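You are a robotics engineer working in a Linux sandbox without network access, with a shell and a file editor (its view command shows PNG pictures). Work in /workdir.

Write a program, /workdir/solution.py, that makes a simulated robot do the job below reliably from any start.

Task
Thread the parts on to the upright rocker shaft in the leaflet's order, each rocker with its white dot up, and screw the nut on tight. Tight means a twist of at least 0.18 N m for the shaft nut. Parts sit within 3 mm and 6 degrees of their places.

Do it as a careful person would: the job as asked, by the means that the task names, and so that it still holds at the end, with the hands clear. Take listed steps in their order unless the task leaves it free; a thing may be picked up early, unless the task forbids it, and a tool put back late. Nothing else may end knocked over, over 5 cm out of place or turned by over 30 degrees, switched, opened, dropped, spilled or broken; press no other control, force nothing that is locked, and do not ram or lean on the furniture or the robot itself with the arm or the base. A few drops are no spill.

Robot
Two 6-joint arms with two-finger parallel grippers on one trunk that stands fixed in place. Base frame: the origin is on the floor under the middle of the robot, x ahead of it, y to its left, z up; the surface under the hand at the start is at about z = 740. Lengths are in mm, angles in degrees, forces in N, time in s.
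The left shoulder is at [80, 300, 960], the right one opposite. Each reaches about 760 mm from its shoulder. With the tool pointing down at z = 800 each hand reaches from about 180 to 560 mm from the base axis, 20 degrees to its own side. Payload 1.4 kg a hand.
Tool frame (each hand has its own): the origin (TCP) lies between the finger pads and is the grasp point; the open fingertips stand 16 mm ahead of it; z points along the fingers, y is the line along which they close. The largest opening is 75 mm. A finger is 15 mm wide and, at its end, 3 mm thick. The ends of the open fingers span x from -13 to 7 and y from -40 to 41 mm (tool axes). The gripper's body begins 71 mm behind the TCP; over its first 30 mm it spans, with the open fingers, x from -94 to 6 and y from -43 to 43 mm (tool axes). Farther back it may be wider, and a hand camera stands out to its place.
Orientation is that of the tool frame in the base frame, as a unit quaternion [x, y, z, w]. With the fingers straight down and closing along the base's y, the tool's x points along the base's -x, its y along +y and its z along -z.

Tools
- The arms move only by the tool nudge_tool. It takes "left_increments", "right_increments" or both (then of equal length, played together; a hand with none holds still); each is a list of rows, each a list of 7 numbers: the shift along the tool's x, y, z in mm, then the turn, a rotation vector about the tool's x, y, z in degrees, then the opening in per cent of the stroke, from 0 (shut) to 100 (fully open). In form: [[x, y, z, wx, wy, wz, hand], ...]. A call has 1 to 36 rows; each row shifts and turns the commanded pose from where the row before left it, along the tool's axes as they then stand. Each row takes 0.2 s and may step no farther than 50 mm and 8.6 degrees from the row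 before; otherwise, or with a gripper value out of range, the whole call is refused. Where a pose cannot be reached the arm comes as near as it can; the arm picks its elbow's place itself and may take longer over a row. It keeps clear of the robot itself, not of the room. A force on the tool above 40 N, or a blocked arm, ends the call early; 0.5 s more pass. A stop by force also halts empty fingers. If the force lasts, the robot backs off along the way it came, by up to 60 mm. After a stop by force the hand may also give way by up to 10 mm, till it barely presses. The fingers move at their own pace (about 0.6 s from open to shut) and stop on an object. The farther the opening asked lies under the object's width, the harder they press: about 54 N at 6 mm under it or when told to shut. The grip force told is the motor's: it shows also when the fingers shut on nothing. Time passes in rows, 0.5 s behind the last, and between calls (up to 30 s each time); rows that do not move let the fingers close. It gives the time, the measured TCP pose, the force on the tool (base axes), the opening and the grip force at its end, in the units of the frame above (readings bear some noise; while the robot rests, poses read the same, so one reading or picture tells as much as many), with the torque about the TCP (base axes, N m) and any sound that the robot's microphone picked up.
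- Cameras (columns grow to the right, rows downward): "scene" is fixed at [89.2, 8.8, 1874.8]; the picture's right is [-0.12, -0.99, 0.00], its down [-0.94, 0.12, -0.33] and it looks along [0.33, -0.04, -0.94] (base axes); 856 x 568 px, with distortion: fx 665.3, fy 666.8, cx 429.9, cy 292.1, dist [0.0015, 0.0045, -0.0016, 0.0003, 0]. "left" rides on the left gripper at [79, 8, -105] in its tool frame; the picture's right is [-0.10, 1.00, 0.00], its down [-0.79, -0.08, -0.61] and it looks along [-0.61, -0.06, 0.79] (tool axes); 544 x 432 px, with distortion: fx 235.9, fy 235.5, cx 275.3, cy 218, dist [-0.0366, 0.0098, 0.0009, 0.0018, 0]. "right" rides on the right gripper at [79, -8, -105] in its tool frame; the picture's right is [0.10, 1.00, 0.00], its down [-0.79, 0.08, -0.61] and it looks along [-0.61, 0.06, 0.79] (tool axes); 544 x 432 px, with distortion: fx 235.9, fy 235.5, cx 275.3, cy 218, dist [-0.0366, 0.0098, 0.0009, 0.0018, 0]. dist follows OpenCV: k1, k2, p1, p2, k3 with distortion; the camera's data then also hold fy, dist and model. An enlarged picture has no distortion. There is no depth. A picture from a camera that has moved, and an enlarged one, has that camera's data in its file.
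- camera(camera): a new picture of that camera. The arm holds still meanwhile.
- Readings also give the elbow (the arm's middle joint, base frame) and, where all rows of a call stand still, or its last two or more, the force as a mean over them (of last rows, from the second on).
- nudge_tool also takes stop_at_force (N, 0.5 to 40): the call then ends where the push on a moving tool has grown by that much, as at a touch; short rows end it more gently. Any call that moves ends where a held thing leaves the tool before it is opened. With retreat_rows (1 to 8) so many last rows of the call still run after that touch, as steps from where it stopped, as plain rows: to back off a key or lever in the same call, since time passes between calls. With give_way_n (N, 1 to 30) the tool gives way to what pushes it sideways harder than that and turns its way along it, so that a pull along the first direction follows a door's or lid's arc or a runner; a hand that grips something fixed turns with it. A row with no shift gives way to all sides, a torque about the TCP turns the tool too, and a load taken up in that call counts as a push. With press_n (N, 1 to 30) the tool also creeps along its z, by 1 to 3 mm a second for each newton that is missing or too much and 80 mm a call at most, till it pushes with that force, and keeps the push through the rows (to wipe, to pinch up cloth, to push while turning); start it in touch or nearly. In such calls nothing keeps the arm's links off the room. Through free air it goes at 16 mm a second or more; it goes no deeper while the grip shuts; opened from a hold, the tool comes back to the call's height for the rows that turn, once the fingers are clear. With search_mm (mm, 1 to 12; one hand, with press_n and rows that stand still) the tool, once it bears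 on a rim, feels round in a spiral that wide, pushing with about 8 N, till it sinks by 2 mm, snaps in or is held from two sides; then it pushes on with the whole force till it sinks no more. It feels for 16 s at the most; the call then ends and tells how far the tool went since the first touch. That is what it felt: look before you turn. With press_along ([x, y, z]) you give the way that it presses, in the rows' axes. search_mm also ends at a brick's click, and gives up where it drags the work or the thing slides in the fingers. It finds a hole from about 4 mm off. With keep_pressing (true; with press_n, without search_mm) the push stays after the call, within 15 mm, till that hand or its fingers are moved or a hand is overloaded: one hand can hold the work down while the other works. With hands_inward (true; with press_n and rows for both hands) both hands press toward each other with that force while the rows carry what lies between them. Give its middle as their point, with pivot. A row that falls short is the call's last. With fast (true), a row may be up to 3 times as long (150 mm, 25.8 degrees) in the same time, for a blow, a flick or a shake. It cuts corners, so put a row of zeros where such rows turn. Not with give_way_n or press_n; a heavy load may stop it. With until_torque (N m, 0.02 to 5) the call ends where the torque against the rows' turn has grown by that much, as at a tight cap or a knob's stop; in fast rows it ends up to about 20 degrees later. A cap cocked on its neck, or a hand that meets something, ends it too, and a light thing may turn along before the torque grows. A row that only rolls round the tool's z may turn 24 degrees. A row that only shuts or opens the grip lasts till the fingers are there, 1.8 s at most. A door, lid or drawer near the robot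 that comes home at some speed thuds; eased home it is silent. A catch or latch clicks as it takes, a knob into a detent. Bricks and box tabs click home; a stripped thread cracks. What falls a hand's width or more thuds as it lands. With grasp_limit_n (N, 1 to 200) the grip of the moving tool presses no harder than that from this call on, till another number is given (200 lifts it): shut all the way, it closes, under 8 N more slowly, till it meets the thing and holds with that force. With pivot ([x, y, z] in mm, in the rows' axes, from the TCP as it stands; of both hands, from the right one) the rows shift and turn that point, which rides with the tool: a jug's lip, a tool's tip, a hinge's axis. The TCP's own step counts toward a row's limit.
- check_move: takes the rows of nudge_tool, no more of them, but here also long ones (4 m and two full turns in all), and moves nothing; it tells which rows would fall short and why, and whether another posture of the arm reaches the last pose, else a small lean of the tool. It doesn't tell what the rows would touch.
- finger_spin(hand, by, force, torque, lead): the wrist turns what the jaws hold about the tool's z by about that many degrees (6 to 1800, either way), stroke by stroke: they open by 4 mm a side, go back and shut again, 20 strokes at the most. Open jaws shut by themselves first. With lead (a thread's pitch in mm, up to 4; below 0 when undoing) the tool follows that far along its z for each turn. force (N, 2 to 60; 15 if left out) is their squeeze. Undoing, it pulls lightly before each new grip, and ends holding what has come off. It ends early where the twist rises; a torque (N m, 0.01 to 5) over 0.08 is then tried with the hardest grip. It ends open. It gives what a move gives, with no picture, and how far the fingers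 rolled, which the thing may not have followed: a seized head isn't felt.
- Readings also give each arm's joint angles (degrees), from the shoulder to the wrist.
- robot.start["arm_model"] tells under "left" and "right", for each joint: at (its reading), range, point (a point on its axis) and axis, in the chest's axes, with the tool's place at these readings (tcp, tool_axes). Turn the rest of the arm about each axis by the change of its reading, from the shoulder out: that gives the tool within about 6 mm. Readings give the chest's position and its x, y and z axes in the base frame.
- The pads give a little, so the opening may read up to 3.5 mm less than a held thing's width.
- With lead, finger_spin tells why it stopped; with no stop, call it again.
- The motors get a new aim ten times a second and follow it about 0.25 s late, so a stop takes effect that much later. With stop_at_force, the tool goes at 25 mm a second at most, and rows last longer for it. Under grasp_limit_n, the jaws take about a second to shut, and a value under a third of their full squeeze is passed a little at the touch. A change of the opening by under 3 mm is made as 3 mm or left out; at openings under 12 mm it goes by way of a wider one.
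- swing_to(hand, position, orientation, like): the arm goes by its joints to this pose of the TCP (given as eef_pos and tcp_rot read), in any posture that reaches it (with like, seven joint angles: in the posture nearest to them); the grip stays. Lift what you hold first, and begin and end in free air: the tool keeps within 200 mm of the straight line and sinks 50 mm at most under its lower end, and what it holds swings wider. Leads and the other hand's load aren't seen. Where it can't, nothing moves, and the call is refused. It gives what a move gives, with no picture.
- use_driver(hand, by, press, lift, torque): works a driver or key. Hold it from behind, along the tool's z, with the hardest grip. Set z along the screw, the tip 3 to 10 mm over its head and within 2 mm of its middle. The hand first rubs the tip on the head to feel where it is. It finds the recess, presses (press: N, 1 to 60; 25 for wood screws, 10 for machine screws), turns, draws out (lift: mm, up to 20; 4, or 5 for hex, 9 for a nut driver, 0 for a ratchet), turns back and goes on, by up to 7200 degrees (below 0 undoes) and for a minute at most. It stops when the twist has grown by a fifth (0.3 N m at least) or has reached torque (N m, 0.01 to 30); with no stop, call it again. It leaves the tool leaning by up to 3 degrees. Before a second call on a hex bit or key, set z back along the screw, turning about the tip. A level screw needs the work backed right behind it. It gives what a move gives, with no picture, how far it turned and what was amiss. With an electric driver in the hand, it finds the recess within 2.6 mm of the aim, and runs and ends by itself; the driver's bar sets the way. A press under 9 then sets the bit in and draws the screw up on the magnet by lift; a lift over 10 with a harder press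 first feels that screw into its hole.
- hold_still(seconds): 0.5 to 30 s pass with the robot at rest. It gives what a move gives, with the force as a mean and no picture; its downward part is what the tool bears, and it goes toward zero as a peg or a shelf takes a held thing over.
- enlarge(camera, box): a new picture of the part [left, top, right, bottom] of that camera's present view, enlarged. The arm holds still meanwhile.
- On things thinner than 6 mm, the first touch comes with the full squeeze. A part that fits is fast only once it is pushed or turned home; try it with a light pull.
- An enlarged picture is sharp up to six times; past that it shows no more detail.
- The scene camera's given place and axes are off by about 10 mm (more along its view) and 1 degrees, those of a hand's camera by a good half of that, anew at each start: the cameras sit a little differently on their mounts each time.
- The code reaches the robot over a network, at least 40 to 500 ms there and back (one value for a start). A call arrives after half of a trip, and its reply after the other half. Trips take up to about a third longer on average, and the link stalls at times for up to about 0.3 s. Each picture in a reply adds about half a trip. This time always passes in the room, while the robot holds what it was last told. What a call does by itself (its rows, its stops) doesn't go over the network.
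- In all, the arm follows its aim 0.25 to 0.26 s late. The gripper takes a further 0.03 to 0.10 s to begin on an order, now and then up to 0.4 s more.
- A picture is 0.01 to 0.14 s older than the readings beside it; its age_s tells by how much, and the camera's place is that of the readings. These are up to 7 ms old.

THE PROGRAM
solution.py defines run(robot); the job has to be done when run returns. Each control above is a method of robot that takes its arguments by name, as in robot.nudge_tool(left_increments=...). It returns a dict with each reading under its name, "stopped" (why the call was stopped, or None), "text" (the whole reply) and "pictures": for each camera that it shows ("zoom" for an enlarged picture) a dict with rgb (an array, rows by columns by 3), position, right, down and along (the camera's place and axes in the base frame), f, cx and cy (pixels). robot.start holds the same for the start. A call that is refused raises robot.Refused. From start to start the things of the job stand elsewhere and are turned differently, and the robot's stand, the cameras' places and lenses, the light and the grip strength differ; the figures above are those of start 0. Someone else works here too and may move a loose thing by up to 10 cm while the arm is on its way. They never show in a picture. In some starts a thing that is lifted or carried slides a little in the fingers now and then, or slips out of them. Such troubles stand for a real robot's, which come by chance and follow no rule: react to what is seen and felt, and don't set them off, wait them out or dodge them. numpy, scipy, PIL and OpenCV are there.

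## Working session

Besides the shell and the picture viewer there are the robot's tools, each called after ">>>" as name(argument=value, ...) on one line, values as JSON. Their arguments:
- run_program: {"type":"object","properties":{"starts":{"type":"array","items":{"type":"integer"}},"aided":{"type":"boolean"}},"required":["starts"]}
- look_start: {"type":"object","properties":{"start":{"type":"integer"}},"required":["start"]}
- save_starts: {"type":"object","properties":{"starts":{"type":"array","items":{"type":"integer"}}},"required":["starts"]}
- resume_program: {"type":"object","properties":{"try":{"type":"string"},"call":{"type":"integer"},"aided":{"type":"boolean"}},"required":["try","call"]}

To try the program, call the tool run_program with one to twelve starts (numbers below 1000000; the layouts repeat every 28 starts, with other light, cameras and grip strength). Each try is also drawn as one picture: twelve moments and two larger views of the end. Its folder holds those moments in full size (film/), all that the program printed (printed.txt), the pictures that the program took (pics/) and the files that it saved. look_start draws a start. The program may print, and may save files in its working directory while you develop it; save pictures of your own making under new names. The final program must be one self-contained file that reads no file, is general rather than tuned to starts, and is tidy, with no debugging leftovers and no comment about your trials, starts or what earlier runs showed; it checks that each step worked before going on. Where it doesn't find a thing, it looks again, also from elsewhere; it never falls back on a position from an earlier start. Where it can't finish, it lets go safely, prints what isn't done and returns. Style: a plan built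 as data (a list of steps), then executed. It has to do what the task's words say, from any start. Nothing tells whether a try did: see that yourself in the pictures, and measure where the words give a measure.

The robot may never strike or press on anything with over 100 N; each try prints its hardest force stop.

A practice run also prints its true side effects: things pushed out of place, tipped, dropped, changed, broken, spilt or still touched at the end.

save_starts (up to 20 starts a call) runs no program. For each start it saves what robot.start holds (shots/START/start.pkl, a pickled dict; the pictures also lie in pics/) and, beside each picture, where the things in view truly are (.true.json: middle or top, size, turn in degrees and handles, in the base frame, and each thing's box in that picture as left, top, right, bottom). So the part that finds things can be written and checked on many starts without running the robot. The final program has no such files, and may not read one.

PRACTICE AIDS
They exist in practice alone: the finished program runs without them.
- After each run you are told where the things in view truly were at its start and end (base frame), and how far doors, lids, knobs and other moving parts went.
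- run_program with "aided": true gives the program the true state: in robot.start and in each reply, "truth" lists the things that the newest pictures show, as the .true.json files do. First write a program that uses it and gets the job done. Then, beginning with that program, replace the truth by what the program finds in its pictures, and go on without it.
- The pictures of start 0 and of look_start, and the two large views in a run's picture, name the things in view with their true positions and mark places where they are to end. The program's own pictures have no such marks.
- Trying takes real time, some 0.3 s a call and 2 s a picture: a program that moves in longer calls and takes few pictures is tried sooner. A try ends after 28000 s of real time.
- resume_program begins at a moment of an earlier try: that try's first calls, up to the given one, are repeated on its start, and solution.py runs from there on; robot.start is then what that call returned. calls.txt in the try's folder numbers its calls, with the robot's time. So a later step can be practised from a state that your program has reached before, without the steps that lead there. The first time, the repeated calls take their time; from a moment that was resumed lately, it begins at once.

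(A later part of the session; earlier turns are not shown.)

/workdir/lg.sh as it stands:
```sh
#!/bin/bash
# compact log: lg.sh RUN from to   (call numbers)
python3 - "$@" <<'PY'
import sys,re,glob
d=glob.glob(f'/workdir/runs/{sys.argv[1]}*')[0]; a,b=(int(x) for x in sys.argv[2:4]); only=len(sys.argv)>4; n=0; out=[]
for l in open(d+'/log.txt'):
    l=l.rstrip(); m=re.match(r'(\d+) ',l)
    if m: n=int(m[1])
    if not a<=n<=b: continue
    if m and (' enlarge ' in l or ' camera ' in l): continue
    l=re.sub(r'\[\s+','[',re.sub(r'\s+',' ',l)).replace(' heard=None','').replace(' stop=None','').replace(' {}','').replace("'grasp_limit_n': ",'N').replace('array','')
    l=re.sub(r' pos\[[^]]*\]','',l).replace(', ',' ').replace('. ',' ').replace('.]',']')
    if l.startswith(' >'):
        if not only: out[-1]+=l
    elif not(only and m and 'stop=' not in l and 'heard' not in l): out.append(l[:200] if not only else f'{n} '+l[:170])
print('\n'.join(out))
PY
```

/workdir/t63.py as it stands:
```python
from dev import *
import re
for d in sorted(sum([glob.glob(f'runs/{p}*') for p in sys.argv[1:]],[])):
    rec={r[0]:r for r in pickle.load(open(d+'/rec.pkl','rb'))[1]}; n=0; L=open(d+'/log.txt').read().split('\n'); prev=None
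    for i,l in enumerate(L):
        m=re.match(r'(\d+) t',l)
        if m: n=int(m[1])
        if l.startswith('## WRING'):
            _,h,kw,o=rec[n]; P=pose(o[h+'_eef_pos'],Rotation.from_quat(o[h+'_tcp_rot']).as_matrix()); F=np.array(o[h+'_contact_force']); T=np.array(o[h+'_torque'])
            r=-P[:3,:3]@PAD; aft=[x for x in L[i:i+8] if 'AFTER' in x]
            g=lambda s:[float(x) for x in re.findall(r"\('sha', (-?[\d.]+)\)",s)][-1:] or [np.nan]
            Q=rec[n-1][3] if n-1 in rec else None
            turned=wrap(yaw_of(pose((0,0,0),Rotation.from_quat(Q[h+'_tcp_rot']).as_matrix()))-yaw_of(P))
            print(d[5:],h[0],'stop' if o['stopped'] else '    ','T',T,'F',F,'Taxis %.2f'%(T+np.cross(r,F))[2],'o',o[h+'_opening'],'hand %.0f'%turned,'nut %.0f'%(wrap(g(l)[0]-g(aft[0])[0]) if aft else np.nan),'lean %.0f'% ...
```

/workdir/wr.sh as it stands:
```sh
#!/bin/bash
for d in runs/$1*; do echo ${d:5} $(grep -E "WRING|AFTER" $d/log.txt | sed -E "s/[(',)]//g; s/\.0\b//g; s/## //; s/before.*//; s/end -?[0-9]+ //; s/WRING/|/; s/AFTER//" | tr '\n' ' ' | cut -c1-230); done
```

>>> run_program(starts=[197,199,200,201,202,203,205,207,209,211], aided=true)

```text
start 197: the program ran to its end; ended at 1460 s after 697 calls; force stops 0; side effects: none; picture: runs/037_start197/film.png
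truly, at the start (base frame, mm): inlet rocker middle [328.0, -122.0, 747.0], turned 132.0 degrees; shaft pedestal middle [619.0, -9.0, 749.0], turned 156.0 degrees; exhaust rocker middle [390.0, -262.0, 747.0], turned 1.0 degrees; spacer spring middle [364.0, 125.0, 750.0], turned -72.0 degrees; inlet rocker middle [527.0, 100.0, 747.0], turned 99.0 degrees; shaft pedestal middle [402.0, -357.0, 749.0], turned -149.0 degrees; exhaust rocker middle [513.0, -189.0, 747.0], turned -13.0 degrees; spacer spring middle [414.0, -168.0, 750.0], turned 9.0 degrees; inlet rocker middle [464.0, 54.0, 747.0], turned 90.0 degrees; shaft pedestal middle [692.0, 101.0, 749.0], turned -168.0 degrees; exhaust rocker middle [586.0, -106.0, 747.0], turned 84.0 degrees; end collar middle [355.0, 78.0, 744.0], turned -51.0 degrees; shaft nut middle [347.0, -16.0, 747.0], turned -24.0 degrees; new spacer middle [395.0, -430.0, 746.0], turned 90.0 degrees; new nozzle middle [485.0, -430.0, 767.0], turned 90.0 degrees; sooty nozzle middle [595.0, -510.0, 767.0], turned 90.0 degrees
truly, at the end (base frame, mm): inlet rocker middle [456.0, -62.0, 777.0], turned -88.0 degrees; shaft pedestal middle [446.0, -61.0, 793.0], turned -80.0 degrees; exhaust rocker middle [456.0, -64.0, 875.0], turned -92.0 degrees; spacer spring middle [455.0, -60.0, 826.0], turned -135.0 degrees; inlet rocker middle [456.0, -62.0, 843.0], turned -90.0 degrees; shaft pedestal middle [446.0, -59.0, 925.0], turned -93.0 degrees; exhaust rocker middle [455.0, -65.0, 809.0], turned -90.0 degrees; spacer spring middle [455.0, -60.0, 892.0], turned -35.0 degrees; inlet rocker middle [455.0, -62.0, 909.0], turned -94.0 degrees; shaft pedestal middle [446.0, -60.0, 859.0], turned -94.0 degrees; exhaust rocker middle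 [456.0, -64.0, 941.0], turned -93.0 degrees; end collar middle [455.0, -60.0, 952.0], turned -106.0 degrees; shaft nut middle [455.0, -60.0, 963.0], turned -63.0 degrees; new spacer middle [395.0, -430.0, 746.0], turned 90.0 degrees; right spares cupboard door middle [529.0, 588.0, 920.0], turned to 0.0 degrees (shut 0.0, open 105.0)
truly, parts that move: right spares cupboard door turns from 0 (shut) to 105 (open) degrees: 0 at the start, 0 to 0 on the way, 0 at the end
[172] thread on a red exhaust rocker: the red exhaust rocker does not go down the shaft
[697] cpu 180

start 199: the program ran to its end; ended at 1451 s after 601 calls; force stops 0; side effects: none; picture: runs/037_start199/film.png
truly, at the start (base frame, mm): inlet rocker middle [277.0, 207.0, 747.0], turned -75.0 degrees; shaft pedestal middle [655.0, 350.0, 749.0], turned 11.0 degrees; exhaust rocker middle [296.0, -23.0, 747.0], turned -17.0 degrees; spacer spring middle [561.0, 93.0, 750.0], turned 175.0 degrees; inlet rocker middle [338.0, 370.0, 747.0], turned 25.0 degrees; shaft pedestal middle [409.0, -103.0, 749.0], turned 55.0 degrees; exhaust rocker middle [265.0, -105.0, 747.0], turned -51.0 degrees; spacer spring middle [507.0, 22.0, 750.0], turned 141.0 degrees; inlet rocker middle [573.0, 285.0, 747.0], turned 93.0 degrees; shaft pedestal middle [389.0, 284.0, 749.0], turned 100.0 degrees; exhaust rocker middle [337.0, 47.0, 747.0], turned 157.0 degrees; end collar middle [589.0, 381.0, 744.0], turned 14.0 degrees; shaft nut middle [488.0, -212.0, 747.0], turned -112.0 degrees; new nozzle middle [435.0, -230.0, 767.0], turned 90.0 degrees; new spacer middle [345.0, -230.0, 746.0], turned 90.0 degrees; sooty nozzle middle [545.0, -310.0, 767.0], turned 90.0 degrees
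truly, at the end (base frame, mm): inlet rocker middle [406.0, 138.0, 777.0], turned -90.0 degrees; shaft pedestal middle [396.0, 140.0, 925.0], turned -92.0 degrees; exhaust rocker middle [405.0, 135.0, 875.0], turned -93.0 degrees; spacer spring middle [405.0, 140.0, 826.0], turned 152.0 degrees; inlet rocker middle [405.0, 138.0, 843.0], turned -91.0 degrees; shaft pedestal middle [396.0, 140.0, 859.0], turned -91.0 degrees; exhaust rocker middle [405.0, 136.0, 941.0], turned -93.0 degrees; spacer spring middle [405.0, 140.0, 892.0], turned 69.0 degrees; inlet rocker middle [405.0, 138.0, 909.0], turned -92.0 degrees; shaft pedestal middle [396.0, 140.0, 793.0], turned -89.0 degrees; exhaust rocker middle [406.0, 136.0, 809.0], turned -90.0 degrees; end collar middle [405.0, 140.0, 951.0], turned -70.0 degrees; shaft nut middle [405.0, 140.0, 962.0], turned -29.0 degrees; scrap tray middle [405.0, -650.0, 755.0], turned -90.0 degrees
truly, parts that move: right spares cupboard door turns from 0 (shut) to 105 (open) degrees: 0 at the start, 0 to 0 on the way, 0 at the end
[601] cpu 148

start 200: the program ran to its end; ended at 1401 s after 606 calls; force stops 0; side effects: none; picture: runs/037_start200/film.png
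truly, at the start (base frame, mm): inlet rocker middle [490.0, 239.0, 747.0], turned -82.0 degrees; shaft pedestal middle [535.0, 42.0, 749.0], turned 102.0 degrees; exhaust rocker middle [273.0, 112.0, 747.0], turned 20.0 degrees; spacer spring middle [563.0, 239.0, 750.0], turned 23.0 degrees; inlet rocker middle [458.0, 72.0, 747.0], turned -92.0 degrees; shaft pedestal middle [426.0, -29.0, 749.0], turned -101.0 degrees; exhaust rocker middle [474.0, -189.0, 747.0], turned 76.0 degrees; spacer spring middle [229.0, 314.0, 750.0], turned -19.0 degrees; inlet rocker middle [544.0, 109.0, 747.0], turned -170.0 degrees; shaft pedestal middle [330.0, 223.0, 749.0], turned -57.0 degrees; exhaust rocker middle [571.0, -174.0, 747.0], turned 127.0 degrees; end collar middle [336.0, -10.0, 744.0], turned 96.0 degrees; shaft nut middle [275.0, -58.0, 747.0], turned 142.0 degrees; new nozzle middle [435.0, -280.0, 767.0], turned 90.0 degrees; new spacer middle [345.0, -280.0, 746.0], turned 90.0 degrees; rusty spacer middle [535.0, -280.0, 746.0], turned 90.0 degrees
truly, at the end (base frame, mm): inlet rocker middle [406.0, 88.0, 777.0], turned -91.0 degrees; shaft pedestal middle [396.0, 90.0, 925.0], turned -91.0 degrees; exhaust rocker middle [406.0, 86.0, 875.0], turned -90.0 degrees; spacer spring middle [405.0, 90.0, 826.0], turned -29.0 degrees; inlet rocker middle [405.0, 88.0, 843.0], turned -91.0 degrees; shaft pedestal middle [396.0, 90.0, 793.0], turned -90.0 degrees; exhaust rocker middle [406.0, 86.0, 941.0], turned -91.0 degrees; spacer spring middle [405.0, 90.0, 892.0], turned -157.0 degrees; inlet rocker middle [406.0, 88.0, 909.0], turned -90.0 degrees; shaft pedestal middle [396.0, 90.0, 859.0], turned -91.0 degrees; exhaust rocker middle [406.0, 86.0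, 809.0], turned -90.0 degrees; end collar middle [405.0, 90.0, 952.0], turned 77.0 degrees; shaft nut middle [405.0, 90.0, 963.0], turned 170.0 degrees; new spacer middle [345.0, -280.0, 746.0], turned 90.0 degrees; right spares cupboard door middle [479.0, 738.0, 920.0], turned to 0.0 degrees (shut 0.0, open 105.0); scrap tray middle [405.0, -700.0, 755.0], turned -90.0 degrees
truly, parts that move: right spares cupboard door turns from 0 (shut) to 105 (open) degrees: 0 at the start, 0 to 0 on the way, 0 at the end
[606] cpu 167

start 201: the program ran to its end; ended at 1372 s after 679 calls; force stops 0; side effects: none; picture: runs/037_start201/film.png
truly, at the start (base frame, mm): inlet rocker middle [507.0, 150.0, 747.0], turned -83.0 degrees; shaft pedestal middle [441.0, 193.0, 749.0], turned -119.0 degrees; exhaust rocker middle [558.0, -87.0, 747.0], turned 44.0 degrees; spacer spring middle [378.0, -4.0, 750.0], turned 160.0 degrees; inlet rocker middle [642.0, 117.0, 747.0], turned -8.0 degrees; shaft pedestal middle [491.0, -233.0, 749.0], turned 111.0 degrees; exhaust rocker middle [449.0, -42.0, 747.0], turned 154.0 degrees; spacer spring middle [726.0, 169.0, 750.0], turned 118.0 degrees; inlet rocker middle [674.0, -20.0, 747.0], turned 87.0 degrees; shaft pedestal middle [545.0, 280.0, 749.0], turned 27.0 degrees; exhaust rocker middle [447.0, -142.0, 747.0], turned 148.0 degrees; end collar middle [424.0, -249.0, 744.0], turned 153.0 degrees; shaft nut middle [454.0, 100.0, 747.0], turned -24.0 degrees; new spacer middle [495.0, -330.0, 746.0], turned 90.0 degrees; new nozzle middle [585.0, -330.0, 767.0], turned 90.0 degrees; rusty spacer middle [685.0, -330.0, 746.0], turned 90.0 degrees
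truly, at the end (base frame, mm): inlet rocker middle [555.0, 37.0, 777.0], turned -89.0 degrees; shaft pedestal middle [546.0, 40.0, 793.0], turned -90.0 degrees; exhaust rocker middle [556.0, 36.0, 940.0], turned -93.0 degrees; spacer spring middle [555.0, 40.0, 826.0], turned 165.0 degrees; inlet rocker middle [556.0, 38.0, 843.0], turned -91.0 degrees; shaft pedestal middle [546.0, 40.0, 859.0], turned -93.0 degrees; exhaust rocker middle [556.0, 36.0, 875.0], turned -91.0 degrees; spacer spring middle [555.0, 40.0, 892.0], turned 67.0 degrees; inlet rocker middle [556.0, 37.0, 909.0], turned -93.0 degrees; shaft pedestal middle [546.0, 41.0, 924.0], turned -94.0 degrees; exhaust rocker middle [556.0, 36.0, 809.0], turned -89.0 degrees; end collar middle [555.0, 40.0, 951.0], turned 128.0 degrees; shaft nut middle [555.0, 40.0, 962.0], turned -78.0 degrees
truly, parts that move: right spares cupboard door turns from 0 (shut) to 105 (open) degrees: 0 at the start, 0 to 0 on the way, 0 at the end
[347] thread on a blue inlet rocker: the right hand was stopped: stopped in row 7 (right hand): the held thing left the tool; the commanded pose is now the measured one
[679] cpu 149

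start 202: the program ran to its end; ended at 1274 s after 556 calls; force stops 0; side effects: none; picture: runs/037_start202/film.png
truly, at the start (base frame, mm): inlet rocker middle [494.0, 176.0, 747.0], turned 116.0 degrees; shaft pedestal middle [288.0, -48.0, 749.0], turned 166.0 degrees; exhaust rocker middle [287.0, 95.0, 747.0], turned 65.0 degrees; spacer spring middle [370.0, 191.0, 750.0], turned 145.0 degrees; inlet rocker middle [518.0, 50.0, 747.0], turned 46.0 degrees; shaft pedestal middle [257.0, -187.0, 749.0], turned 127.0 degrees; exhaust rocker middle [434.0, -175.0, 747.0], turned 17.0 degrees; spacer spring middle [597.0, -25.0, 750.0], turned 135.0 degrees; inlet rocker middle [311.0, 229.0, 747.0], turned -86.0 degrees; shaft pedestal middle [486.0, -102.0, 749.0], turned 163.0 degrees; exhaust rocker middle [389.0, -114.0, 747.0], turned 165.0 degrees; end collar middle [264.0, 275.0, 744.0], turned -10.0 degrees; shaft nut middle [549.0, -97.0, 747.0], turned -81.0 degrees; new nozzle middle [435.0, -330.0, 767.0], turned 90.0 degrees; new spacer middle [345.0, -330.0, 746.0], turned 90.0 degrees; rusty spacer middle [535.0, -330.0, 746.0], turned 90.0 degrees
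truly, at the end (base frame, mm): inlet rocker middle [406.0, 38.0, 908.0], turned -91.0 degrees; shaft pedestal middle [396.0, 40.0, 793.0], turned -90.0 degrees; exhaust rocker middle [406.0, 36.0, 875.0], turned -91.0 degrees; spacer spring middle [405.0, 40.0, 826.0], turned 113.0 degrees; inlet rocker middle [405.0, 37.0, 843.0], turned -90.0 degrees; shaft pedestal middle [395.0, 40.0, 859.0], turned -92.0 degrees; exhaust rocker middle [405.0, 36.0, 940.0], turned -93.0 degrees; spacer spring middle [405.0, 40.0, 892.0], turned 129.0 degrees; inlet rocker middle [406.0, 37.0, 777.0], turned -90.0 degrees; shaft pedestal middle [396.0, 40.0, 924.0], turned -93.0 degrees; exhaust rocker middle [406.0, 36.0, 809.0], turned -90.0 degrees; end collar middle [404.0, 40.0, 951.0], turned -74.0 degrees; shaft nut middle [405.0, 40.0, 962.0], turned -107.0 degrees; new spacer middle [345.0, -330.0, 746.0], turned 90.0 degrees; right spares cupboard door middle [479.0, 688.0, 920.0], turned to 0.0 degrees (shut 0.0, open 105.0)
truly, parts that move: right spares cupboard door turns from 0 (shut) to 105 (open) degrees: 0 at the start, 0 to 0 on the way, 0 at the end
[556] cpu 123

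start 203: the program ran to its end; ended at 1241 s after 616 calls; force stops 0; side effects: none; picture: runs/037_start203/film.png
truly, at the start (base frame, mm): inlet rocker middle [312.0, -110.0, 747.0], turned 91.0 degrees; shaft pedestal middle [512.0, 102.0, 749.0], turned -69.0 degrees; exhaust rocker middle [376.0, -352.0, 747.0], turned 130.0 degrees; spacer spring middle [596.0, -223.0, 750.0], turned 17.0 degrees; inlet rocker middle [308.0, 29.0, 747.0], turned -92.0 degrees; shaft pedestal middle [572.0, -134.0, 749.0], turned -34.0 degrees; exhaust rocker middle [346.0, -211.0, 747.0], turned 88.0 degrees; spacer spring middle [518.0, -358.0, 750.0], turned 145.0 degrees; inlet rocker middle [384.0, -86.0, 747.0], turned -61.0 degrees; shaft pedestal middle [491.0, 12.0, 749.0], turned 101.0 degrees; exhaust rocker middle [474.0, -244.0, 747.0], turned -26.0 degrees; end collar middle [550.0, -263.0, 744.0], turned 75.0 degrees; shaft nut middle [390.0, -425.0, 747.0], turned -96.0 degrees; new spacer middle [395.0, -480.0, 746.0], turned 90.0 degrees; new nozzle middle [485.0, -480.0, 767.0], turned 90.0 degrees; rusty spacer middle [585.0, -480.0, 746.0], turned 90.0 degrees
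truly, at the end (base frame, mm): inlet rocker middle [456.0, -112.0, 909.0], turned -91.0 degrees; shaft pedestal middle [446.0, -110.0, 859.0], turned -89.0 degrees; exhaust rocker middle [456.0, -114.0, 809.0], turned -89.0 degrees; spacer spring middle [455.0, -110.0, 892.0], turned 11.0 degrees; inlet rocker middle [456.0, -112.0, 777.0], turned -88.0 degrees; shaft pedestal middle [446.0, -110.0, 793.0], turned -89.0 degrees; exhaust rocker middle [456.0, -114.0, 940.0], turned -93.0 degrees; inlet rocker middle [455.0, -113.0, 843.0], turned -91.0 degrees; shaft pedestal middle [446.0, -110.0, 924.0], turned -93.0 degrees; exhaust rocker middle [456.0, -114.0, 875.0], turned -91.0 degrees; end collar middle [455.0, -109.0, 951.0], turned 63.0 degrees; shaft nut middle [455.0, -110.0, 962.0], turned -108.0 degrees; new spacer middle [395.0, -480.0, 746.0], turned 90.0 degrees; right spares cupboard door middle [529.0, 538.0, 920.0], turned to 0.0 degrees (shut 0.0, open 105.0)
truly, parts that move: right spares cupboard door turns from 0 (shut) to 105 (open) degrees: 0 at the start, 0 to 0 on the way, 0 at the end
[262] thread on a red exhaust rocker: the red exhaust rocker does not go down the shaft
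[340] thread on a blue inlet rocker: the right hand was stopped: stopped in row 7 (right hand): the held thing left the tool; the commanded pose is now the measured one
[616] cpu 140

start 205: the program ran to its end; ended at 1373 s after 645 calls; force stops 17, the hardest at 47 N; side effects: none; picture: runs/037_start205/film.png
truly, at the start (base frame, mm): inlet rocker middle [436.0, -27.0, 747.0], turned -11.0 degrees; shaft pedestal middle [424.0, 88.0, 749.0], turned 128.0 degrees; exhaust rocker middle [302.0, -415.0, 747.0], turned -175.0 degrees; spacer spring middle [413.0, -231.0, 750.0], turned -126.0 degrees; inlet rocker middle [328.0, 109.0, 747.0], turned -30.0 degrees; shaft pedestal middle [530.0, -5.0, 749.0], turned -129.0 degrees; exhaust rocker middle [625.0, -350.0, 747.0], turned -175.0 degrees; spacer spring middle [275.0, -120.0, 750.0], turned 34.0 degrees; inlet rocker middle [433.0, -298.0, 747.0], turned 54.0 degrees; shaft pedestal middle [531.0, 105.0, 749.0], turned -73.0 degrees; exhaust rocker middle [260.0, -257.0, 747.0], turned -58.0 degrees; end collar middle [336.0, 9.0, 744.0], turned 131.0 degrees; shaft nut middle [498.0, -144.0, 747.0], turned 81.0 degrees; new nozzle middle [435.0, -480.0, 767.0], turned 90.0 degrees; new spacer middle [345.0, -480.0, 746.0], turned 90.0 degrees; rusty spacer middle [535.0, -480.0, 746.0], turned 90.0 degrees
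truly, at the end (base frame, mm): inlet rocker middle [437.0, 96.0, 747.0], turned -143.0 degrees; shaft pedestal middle [419.0, 121.0, 749.0], turned 173.0 degrees; exhaust rocker middle [406.0, -114.0, 875.0], turned -86.0 degrees; spacer spring middle [405.0, -110.0, 826.0], turned -153.0 degrees; inlet rocker middle [406.0, -113.0, 843.0], turned -88.0 degrees; shaft pedestal middle [396.0, -110.0, 859.0], turned -90.0 degrees; exhaust rocker middle [625.0, -350.0, 747.0], turned -175.0 degrees; spacer spring middle [405.0, -110.0, 892.0], turned -54.0 degrees; inlet rocker middle [406.0, -112.0, 777.0], turned -89.0 degrees; shaft pedestal middle [396.0, -110.0, 793.0], turned -90.0 degrees; exhaust rocker middle [406.0, -114.0, 809.0], turned -89.0 degrees; end collar middle [336.0, 9.0, 744.0], turned 131.0 degrees; shaft nut middle [498.0, -144.0, 747.0], turned 81.0 degrees; new spacer middle [345.0, -480.0, 746.0], turned 90.0 degrees; right spares cupboard door middle [479.0, 538.0, 920.0], turned to -0.0 degrees (shut 0.0, open 105.0); new nozzle middle [435.0, -480.0, 767.0], turned 90.0 degrees
truly, parts that move: right spares cupboard door turns from 0 (shut) to 105 (open) degrees: 0 at the start, 0 to 0 on the way, -0 at the end
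on a blue inlet rocker: the left hand was stopped: stopped in row 11 (left hand): the force on the tool passed its limit at 45 N (the readings are from after the stop); the commanded pose is now the measured one
[522] withdraw: the left hand was stopped: stopped in row 8 (left hand): the force on the tool passed its limit at 43 N (the readings are from after the stop); the commanded pose is now the measured one
[550] thread on a blue inlet rocker: the left hand was stopped: stopped in row 11 (left hand): the force on the tool passed its limit at 40 N (the readings are from after the stop); the commanded pose is now the measured one
[552] withdraw: the left hand was stopped: stopped in row 8 (left hand): the force on the tool passed its limit at 44 N (the readings are from after the stop); the commanded pose is now the measured one
[554] withdraw: the left hand is off its way
[581] thread on a blue inlet rocker: the left hand was stopped: stopped in row 11 (left hand): the force on the tool passed its limit at 44 N (the readings are from after the stop); the commanded pose is now the measured one
[583] withdraw: the left hand was stopped: stopped in row 6 (left hand): the force on the tool passed its limit at 46 N (the readings are from after the stop); the commanded pose is now the measured one
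[613] thread on a blue inlet rocker: the left hand was stopped: stopped in row 11 (left hand): the force on the tool passed its limit at 40 N (the readings are from after the stop); the commanded pose is now the measured one
[615] withdraw: the left hand was stopped: stopped in row 6 (left hand): the force on the tool passed its limit at 46 N (the readings are from after the stop); the commanded pose is now the measured one
[639] thread on a blue inlet rocker: the left hand was stopped: stopped in row 11 (left hand): the force on the tool passed its limit at 40 N (the readings are from after the stop); the commanded pose is now the measured one
[641] withdraw: the left hand was stopped: stopped in row 7 (left hand): the force on the tool passed its limit at 47 N (the readings are from after the stop); the commanded pose is now the measured one
[645] Not done: thread on a blue inlet rocker, set the blue inlet rocker in its place, thread on a pedestal, set the pedestal in its place, thread on a red exhaust rocker, set the red exhaust rocker in its place, thread on a collar, set the collar in its place, start the nut on its thread, screw the nut on tight
[645] cpu 383

start 207: the program ran to its end; ended at 1499 s after 648 calls; force stops 0; side effects: none; picture: runs/037_start207/film.png
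truly, at the start (base frame, mm): inlet rocker middle [471.0, 7.0, 747.0], turned 122.0 degrees; shaft pedestal middle [595.0, -136.0, 749.0], turned -170.0 degrees; exhaust rocker middle [304.0, -100.0, 747.0], turned 69.0 degrees; spacer spring middle [411.0, 111.0, 750.0], turned -108.0 degrees; inlet rocker middle [541.0, 58.0, 747.0], turned -92.0 degrees; shaft pedestal middle [264.0, -229.0, 749.0], turned -111.0 degrees; exhaust rocker middle [561.0, -278.0, 747.0], turned -176.0 degrees; spacer spring middle [388.0, -363.0, 750.0], turned 52.0 degrees; inlet rocker middle [574.0, -53.0, 747.0], turned 101.0 degrees; shaft pedestal middle [483.0, -140.0, 749.0], turned 24.0 degrees; exhaust rocker middle [477.0, -275.0, 747.0], turned 120.0 degrees; end collar middle [380.0, -204.0, 744.0], turned 37.0 degrees; shaft nut middle [471.0, -358.0, 747.0], turned 24.0 degrees; new nozzle middle [435.0, -480.0, 767.0], turned 90.0 degrees; new spacer middle [345.0, -480.0, 746.0], turned 90.0 degrees; rusty spacer middle [535.0, -480.0, 746.0], turned 90.0 degrees
truly, at the end (base frame, mm): inlet rocker middle [405.0, -112.0, 843.0], turned -94.0 degrees; shaft pedestal middle [396.0, -109.0, 859.0], turned -95.0 degrees; exhaust rocker middle [405.0, -114.0, 941.0], turned -99.0 degrees; spacer spring middle [405.0, -110.0, 892.0], turned -173.0 degrees; inlet rocker middle [405.0, -112.0, 777.0], turned -88.0 degrees; shaft pedestal middle [396.0, -108.0, 925.0], turned -98.0 degrees; exhaust rocker middle [406.0, -114.0, 809.0], turned -92.0 degrees; spacer spring middle [405.0, -110.0, 826.0], turned 55.0 degrees; inlet rocker middle [406.0, -112.0, 909.0], turned -96.0 degrees; shaft pedestal middle [396.0, -110.0, 793.0], turned -90.0 degrees; exhaust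 rocker middle [405.0, -114.0, 875.0], turned -94.0 degrees; end collar middle [405.0, -110.0, 951.0], turned -53.0 degrees; shaft nut middle [405.0, -110.0, 962.0], turned 33.0 degrees; new spacer middle [345.0, -480.0, 746.0], turned 90.0 degrees; right spares cupboard door middle [479.0, 538.0, 920.0], turned to 0.0 degrees (shut 0.0, open 105.0); new nozzle middle [435.0, -480.0, 767.0], turned 90.0 degrees
truly, parts that move: right spares cupboard door turns from 0 (shut) to 105 (open) degrees: 0 at the start, 0 to 0 on the way, 0 at the end
[648] cpu 146

start 209: the program ran to its end; ended at 1315 s after 645 calls; force stops 0; side effects: none; picture: runs/037_start209/film.png
truly, at the start (base frame, mm): inlet rocker middle [316.0, 102.0, 747.0], turned 129.0 degrees; shaft pedestal middle [602.0, 298.0, 749.0], turned 81.0 degrees; exhaust rocker middle [400.0, -164.0, 747.0], turned -88.0 degrees; spacer spring middle [355.0, -11.0, 750.0], turned -56.0 degrees; inlet rocker middle [372.0, 235.0, 747.0], turned -57.0 degrees; shaft pedestal middle [486.0, 241.0, 749.0], turned 29.0 degrees; exhaust rocker middle [296.0, -185.0, 747.0], turned -167.0 degrees; spacer spring middle [272.0, 196.0, 750.0], turned -153.0 degrees; inlet rocker middle [583.0, 70.0, 747.0], turned -38.0 degrees; shaft pedestal middle [479.0, 317.0, 749.0], turned 105.0 degrees; exhaust rocker middle [549.0, -12.0, 747.0], turned 140.0 degrees; end collar middle [617.0, -83.0, 744.0], turned -93.0 degrees; shaft nut middle [338.0, -63.0, 747.0], turned -178.0 degrees; new nozzle middle [435.0, -280.0, 767.0], turned 90.0 degrees; new spacer middle [345.0, -280.0, 746.0], turned 90.0 degrees; rusty spacer middle [535.0, -280.0, 746.0], turned 90.0 degrees
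truly, at the end (base frame, mm): inlet rocker middle [406.0, 88.0, 909.0], turned -92.0 degrees; shaft pedestal middle [396.0, 89.0, 793.0], turned -88.0 degrees; exhaust rocker middle [406.0, 86.0, 809.0], turned -89.0 degrees; spacer spring middle [405.0, 89.0, 826.0], turned -77.0 degrees; inlet rocker middle [406.0, 88.0, 843.0], turned -91.0 degrees; shaft pedestal middle [396.0, 90.0, 925.0], turned -92.0 degrees; exhaust rocker middle [406.0, 86.0, 941.0], turned -93.0 degrees; spacer spring middle [405.0, 90.0, 892.0], turned 163.0 degrees; inlet rocker middle [405.0, 88.0, 777.0], turned -88.0 degrees; shaft pedestal middle [396.0, 90.0, 859.0], turned -91.0 degrees; exhaust rocker middle [406.0, 86.0, 875.0], turned -91.0 degrees; end collar middle [405.0, 90.0, 952.0], turned -93.0 degrees; shaft nut middle [405.0, 90.0, 963.0], turned -178.0 degrees; new spacer middle [345.0, -280.0, 746.0], turned 90.0 degrees; scrap tray middle [405.0, -700.0, 755.0], turned -90.0 degrees; right spares cupboard door middle [479.0, 738.0, 920.0], turned to 0.0 degrees (shut 0.0, open 105.0)
truly, parts that move: right spares cupboard door turns from 0 (shut) to 105 (open) degrees: 0 at the start, 0 to 0 on the way, 0 at the end
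[645] cpu 184

start 211: the program ran to its end; ended at 1599 s after 663 calls; force stops 0; side effects: none; picture: runs/037_start211/film.png
truly, at the start (base frame, mm): inlet rocker middle [336.0, 3.0, 747.0], turned 55.0 degrees; shaft pedestal middle [634.0, -95.0, 749.0], turned 14.0 degrees; exhaust rocker middle [534.0, -205.0, 747.0], turned 103.0 degrees; spacer spring middle [596.0, 63.0, 750.0], turned 142.0 degrees; inlet rocker middle [352.0, 112.0, 747.0], turned -141.0 degrees; shaft pedestal middle [473.0, -13.0, 749.0], turned -144.0 degrees; exhaust rocker middle [353.0, -93.0, 747.0], turned 84.0 degrees; spacer spring middle [350.0, -309.0, 750.0], turned 75.0 degrees; inlet rocker middle [443.0, 119.0, 747.0], turned 67.0 degrees; shaft pedestal middle [531.0, 68.0, 749.0], turned 14.0 degrees; exhaust rocker middle [431.0, -335.0, 747.0], turned 29.0 degrees; end collar middle [598.0, -11.0, 744.0], turned 48.0 degrees; shaft nut middle [517.0, -333.0, 747.0], turned -73.0 degrees; new spacer middle [395.0, -480.0, 746.0], turned 90.0 degrees; new nozzle middle [485.0, -480.0, 767.0], turned 90.0 degrees; rusty spacer middle [585.0, -480.0, 746.0], turned 90.0 degrees
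truly, at the end (base frame, mm): inlet rocker middle [456.0, -113.0, 909.0], turned -91.0 degrees; shaft pedestal middle [446.0, -109.0, 925.0], turned -92.0 degrees; exhaust rocker middle [456.0, -114.0, 809.0], turned -90.0 degrees; spacer spring middle [455.0, -110.0, 892.0], turned 84.0 degrees; inlet rocker middle [456.0, -112.0, 777.0], turned -86.0 degrees; shaft pedestal middle [446.0, -110.0, 793.0], turned -92.0 degrees; exhaust rocker middle [456.0, -114.0, 941.0], turned -92.0 degrees; inlet rocker middle [456.0, -112.0, 843.0], turned -91.0 degrees; shaft pedestal middle [446.0, -110.0, 859.0], turned -92.0 degrees; exhaust rocker middle [456.0, -115.0, 875.0], turned -91.0 degrees; end collar middle [455.0, -110.0, 951.0], turned 27.0 degrees; shaft nut middle [455.0, -110.0, 962.0], turned -68.0 degrees; new spacer middle [395.0, -480.0, 746.0], turned 90.0 degrees; right spares cupboard door middle [529.0, 538.0, 920.0], turned to 0.0 degrees (shut 0.0, open 105.0)
truly, parts that move: right spares cupboard door turns from 0 (shut) to 105 (open) degrees: 0 at the start, 0 to 0 on the way, 0 at the end
[55] thread on a blue inlet rocker: the right hand was stopped: stopped in row 8 (right hand): the held thing left the tool; the commanded pose is now the measured one
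[392] thread on a pedestal: the pedestal lies otherwise than it did
[663] cpu 170
```

```bash
cd /workdir; ./wr.sh 037; python3 t63.py 037_start207 | cut -c1-130; ./lg.sh 037_start197 156 185 | cut -c1-175
```

```text
037_start197 | 16 0.15 0.15 gf 50.9 [exh -88 sha -11] | 12 None 0.26 gf 51.3 [exh -92 sha -61] | 7 None 0.29 gf 51.2 [exh -93 sha -63]
037_start199 | 16 0.15 0.15 gf 57.8 [exh -89 sha 44] | 12 None 0.36 gf 57.8 [exh -93 sha -29]
037_start200 | 16 0.15 0.15 gf 57.6 [exh -88 sha -151] | 12 None 0.39 gf 57.6 [exh -91 sha 170]
037_start201 | 14 0.15 0.15 gf 58 [exh -88 sha 1] | 12 None 0.4 gf 56.2 [exh -93 sha -78]
037_start202 | 16 0.15 0.15 gf 51.1 [exh -89 sha -25] | 12 None 0.35 gf 51 [exh -93 sha -107]
037_start203 | 16 0.15 0.15 gf 60.4 [exh -88 sha -24] | 12 None 0.34 gf 59.6 [exh -93 sha -108]
037_start205
037_start207 | 16 0.15 0.15 gf 53.9 [exh -89 sha 102] | 16 0.15 0.15 gf 54.5 [exh -93 sha 38] | 16 0.15 0.15 gf 53.8 [exh -95 sha 38] | 12 None 0.21 gf 54 [exh -97 sha 35] | 9 None 0.29 gf 54.5 [exh -99 sha 33]
037_start209 | 16 0.15 0.15 gf 50.2 [exh -88 sha -113] | 12 None 0.23 gf 50.1 [exh -91 sha -176] | 8 None 0.29 gf 49.8 [exh -93 sha -178]
037_start211 | 16 0.15 0.15 gf 49.8 [exh -88 sha 1] | 12 None 0.34 gf 49.9 [exh -92 sha -68]
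037_start207 r stop T [ 0.09 -0.05 -0.01] F [-0.5  0.5 -0.2] Taxis -5.48 o 26.0 hand 62 nut 63 lean 48
037_start207 r stop T [-0.03  0.2  -0.06] F [-2.3  0.1  0.3] Taxis -18.80 o 26.0 hand 5 nut 0 lean 48
037_start207 r stop T [-0.1   0.11 -0.13] F [-3.7  0.3 -0.7] Taxis -30.60 o 26.4 hand 2 nut -3 lean 48
037_start207 r      T [-0.02 -0.01  0.21] F [-1.4 -3.9  0.4] Taxis 33.57 o 26.6 hand 88 nut 3 lean 50
037_start207 r      T [0.1  0.01 0.29] F [-2.  -3.5 -1.3] Taxis 22.55 o 26.0 hand 67 nut 2 lean 49
156 t343.6 left rows3 g0 o23.7 gf51.1 F[2.0 -0.4 -1.2] T[0.0 0.04 -0.01] > aim_at_tip miss [2.3 -2 5.6 -0.6 -1 -0.3] free 40
# fit d044 see_load q0.76 d [-0.1 0.5 0.1 0.1 -0.1 -0 ] yaw -68.7 z 974.7 tilt 1.1 true [(981.0 -69.0 1)]
# fit d045 see_shaft q0.87 d [-0.3 -0.6 0.3 -0 0 0 ]
158 t345.4 left rows3 g0 o23.7 gf51.0 F[1.4 -0.8 -0.7] T[0.04 0.01 0.02] > aim_at_tip miss [1.5 0.3 -0.6 -0.2 -0.1 0 ] free 41
159 t346.4 left rows2 g0 o23.7 gf51.3 F[2.1 -1.2 0.6] T[0.08 0.06 0.05] > aim_at_tip miss [0.3 -0.5 -0.8 0.2 -0.1 0.1] free 41
160 t348.6 left rows8 g0 o23.7 gf51.0 F[-0.3 -1.0 1.9] T[0.04 0.09 0.0] > sink miss [0.8 0.5 0.4 -0.1 -0.2 0.1] free 41
161 t351.8 left rows13 g0 o23.4 gf50.8 F[-1.9 6.4 10.5] T[0.13 -0.05 -0.01] > sink miss [-1 1.3 -33.2 3.1 1 0.6] free 42
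162 t353.0 left rows3 g0 o23.4 gf51.3 F[-1.7 7.0 12.5] T[0.16 0.05 0.01] > sink miss [-1.4 1.3 -40.5 3.5 1.1 0.6] free 42
163 t356.8 left rows16 g0 o23.4 gf51.2 F[-2.7 2.3 -2.0] T[-0.04 -0.07 -0.04] > lower miss [0.4 -0.5 -1.5 -0.1 -0 0.1] free 40
# fit d046 see_load q0.33 d [-0.2 0.8 0 -0.1 -0.2 -0.4] yaw -70.1 z 954.3 tilt 3.7 true [(962.0 -65.0 8)]
# fit d047 see_load q0.40 d [-1 4 1 9.7 2 -0.5] yaw -70.1 z 955.2 tilt 6.4 true [(962.0 -65.0 8)]
# fit d048 see_shaft q0.93 d [0.1 0.4 -0.5 -0 0.1 -0 ]
165 t361.7 left rows15 g0 o23.4 gf50.9 F[-2.3 8.1 11.9] T[0.2 0.1 0.04] > sink miss [-1.1 -0 -34.2 4.1 -0 1.6] free 36
166 t362.9 left rows3 g0 o23.4 gf51.3 F[-4.9 11.0 13.6] T[0.29 0.2 0.03] > sink miss [-0.8 0.4 -41.7 4.8 0.5 1.5] free 36
167 t366.9 left rows17 g0 o23.4 gf51.0 F[-1.2 1.2 -1.5] T[-0.05 -0.04 -0.07] > lower miss [0.7 -0.4 0.9 -0 -0 0.2] free 32
# fit d049 see_load q0.51 d [-0.2 0.7 0.8 5.8 2 4.6] yaw -66.1 z 953.2 tilt 1.8 true [(960.0 -65.0 4)]
# fit d050 see_shaft q0.96 d [-0.3 0.5 -0.7 -0 0 -0 ]
169 t370.8 left rows14 g0 o23.4 gf50.6 F[-5.5 8.4 11.0] T[0.22 0.11 0.05] > sink miss [-1.3 0.1 -35.4 3.7 1.6 1.9] free 29
170 t372.0 left rows3 g0 o23.4 gf50.7 F[-5.9 10.8 11.6] T[0.26 0.14 0.07] > sink miss [-1.2 0.3 -42.8 4.7 1.6 2.3] free 29
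171 t376.0 left rows17 g0 o23.4 gf51.5 F[-2.5 2.0 -2.4] T[-0.02 -0.04 0.01] > lower miss [-0.4 -0.3 -1 0.3 -0.2 0.1] free 24
# fit d051 see_load q0.73 d [0.1 -1 -0.1 2.5 0.3 2.2] yaw -69.2 z 955.5 tilt 2.5 true [(963.0 -70.0 2)]
# fit d052 see_shaft q0.94 d [0.1 0.1 -0.8 0 -0 0 ]
## PRINT thread on a red exhaust rocker: the red exhaust rocker does not go down the shaft
173 t377.6 left rows1 g64 o48.4 gf0.1 F[2.4 0.3 -0.6] T[0.03 0.08 0.0]
174 t379.6 left rows7 g64 o48.4 gf0.0 F[4.2 -1.3 -0.5] T[0.02 -0.02 0.05] > withdraw miss [-3.1 2.4 -5.6 0.9 0.8 0.4] free 19
175 t387.6 left rows36 g64 o48.4 gf0.1 F[0.6 -0.7 -1.1] T[0.04 -0.04 0.0]
176 t388.4 left rows1 g64 o48.4 gf0.0 F[0.9 -0.9 -2.6] T[0.07 0.0 0.03] > park miss [-0.8 1.3 5.3 0.5 0.6 0.2] free 16
# best d053 find_on_shaft q0.77 [469.2 -45.6 801.8] yaw -51.8 tilt 0.3
## stack red exhaust rocker [0.9 36.7] truth [('inl' 777.0 -88.0 0) ('sha' 793.0 -79.0 0) ('exh' 809.0 -53.0 0)]
## STEP 9 set the red exhaust rocker in its place at call 178
180 t390.9 left rows1 g57 {N200} o43.4 gf0.1 F[0.3 -0.6 -1.4] T[0.05 0.0 -0.02]
181 t398.9 left rows36 g57 o43.4 gf0.2 F[-1.8 2.4 1.6] T[0.05 0.07 -0.03] > put_right miss [1.6 2.7 -0.6 0.4 -0.1 0.6] free 19
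# fit d054 see_on_shaft q0.58 d [-0.7 -0.4 -1 0.4 0.4 -0.1]
183 t401.4 left rows8 g57 o43.4 gf0.0 F[-2.9 2.1 1.7] T[-0.01 -0.02 -0.04] > put_right miss [-3.2 2.4 -3 0.4 0.7 -0 ] free 49
184 t402.4 left rows2 g57 o43.4 gf0.1 F[1.5 -1.3 -1.3] T[0.03 -0.04 0.01] > put_right miss [-1.6 1.1 -1.3 0.3 0.3 0.1] free 49
185 t403.4 left rows2 g57 o43.4 gf0.0 F[3.5 -1.9 -2.1] T[0.04 -0.03 -0.07] > put_right miss [0.2 0.1 0.4 -0.2 -0.1 -0.3] free 49
```

```bash
cd /workdir && ls && cat lg.sh wr.sh build.sh && wc -l src/* && ls tries | tail -20
```

```text
C2.pkl
W.pkl
__pycache__
base0.py
body.pkl
build.sh
dbg.py
dbg2.py
dev.py
ed.py
exp.py
exp_nut.py
exp_nut2.py
exp_thread.py
fr.pkl
id1.pkl
id2.pkl
kin0.py
kin_12.pkl
kin_14.pkl
kin_2.pkl
kinres.pkl
lg.sh
lib0.py
meas.py
meas2.py
mk.py
mont.py
o1.txt
o2.txt
o24.txt
pics
r_new.pkl
r_old.pkl
resume.sh
routes.pkl
runs
shots
solution.py
src
src_v1
src_v2
src_v3
src_v4
st1.py
st2.py
start0
t1.py
t10.py
t11.py
t12.py
t13.py
t14.py
t15.py
t16.py
t17.py
t18.py
t19.py
t2.py
t20.py
t21.py
t22.py
t23.py
t24.py
t25.py
t26.py
t27.py
t3.py
t30.py
t31.py
t4.py
t40.py
t41.py
t42.py
t43.py
t44.py
t45.py
t46.py
t5.py
t50.py
t51.py
t52.py
t53.py
t6.py
t60.py
t61.py
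t62.py
t63.py
t64.py
t65.py
t66.py
t67.py
t7.py
t8.py
t9.py
tune.py
view
wr.sh
#!/bin/bash
# compact log: lg.sh RUN from to   (call numbers)
python3 - "$@" <<'PY'
import sys,re,glob
d=glob.glob(f'/workdir/runs/{sys.argv[1]}*')[0]; a,b=(int(x) for x in sys.argv[2:4]); only=len(sys.argv)>4; n=0; out=[]
for l in open(d+'/log.txt'):
    l=l.rstrip(); m=re.match(r'(\d+) ',l)
    if m: n=int(m[1])
    if not a<=n<=b: continue
    if m and (' enlarge ' in l or ' camera ' in l): continue
    l=re.sub(r'\[\s+','[',re.sub(r'\s+',' ',l)).replace(' heard=None','').replace(' stop=None','').replace(' {}','').replace("'grasp_limit_n': ",'N').replace('array','')
    l=re.sub(r' pos\[[^]]*\]','',l).replace(', ',' ').replace('. ',' ').replace('.]',']')
    if l.startswith(' >'):
        if not only: out[-1]+=l
    elif not(only and m and 'stop=' not in l and 'heard' not in l): out.append(l[:200] if not only else f'{n} '+l[:170])
print('\n'.join(out))
PY
#!/bin/bash
for d in runs/$1*; do echo ${d:5} $(grep -E "WRING|AFTER" $d/log.txt | sed -E "s/[(',)]//g; s/\.0\b//g; s/## //; s/before.*//; s/end -?[0-9]+ //; s/WRING/|/; s/AFTER//" | tr '\n' ' ' | cut -c1-230); done
#!/bin/bash
cd /workdir; if [ "$1" = exp ]; then cat src/[a-y]_*.py dbg.py exp.py > solution.py; elif [ "$1" = dbg ]; then cat src/[a-y]_*.py dbg.py dbg2.py > solution.py; else cat src/[a-y]_*.py > solution.py; fi; python3 -m py_compile solution.py
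   86 src/a_geom.py
  160 src/b_shapes.py
  180 src/c_fit.py
   67 src/d_reach.py
  136 src/e_room.py
  280 src/f_arm.py
   93 src/g_chart.py
  100 src/h_kinds.py
  156 src/i_bench.py
  213 src/j_plan.py
  471 src/k_job.py
 1942 totalls: cannot access 'tries': No such file or directory
```

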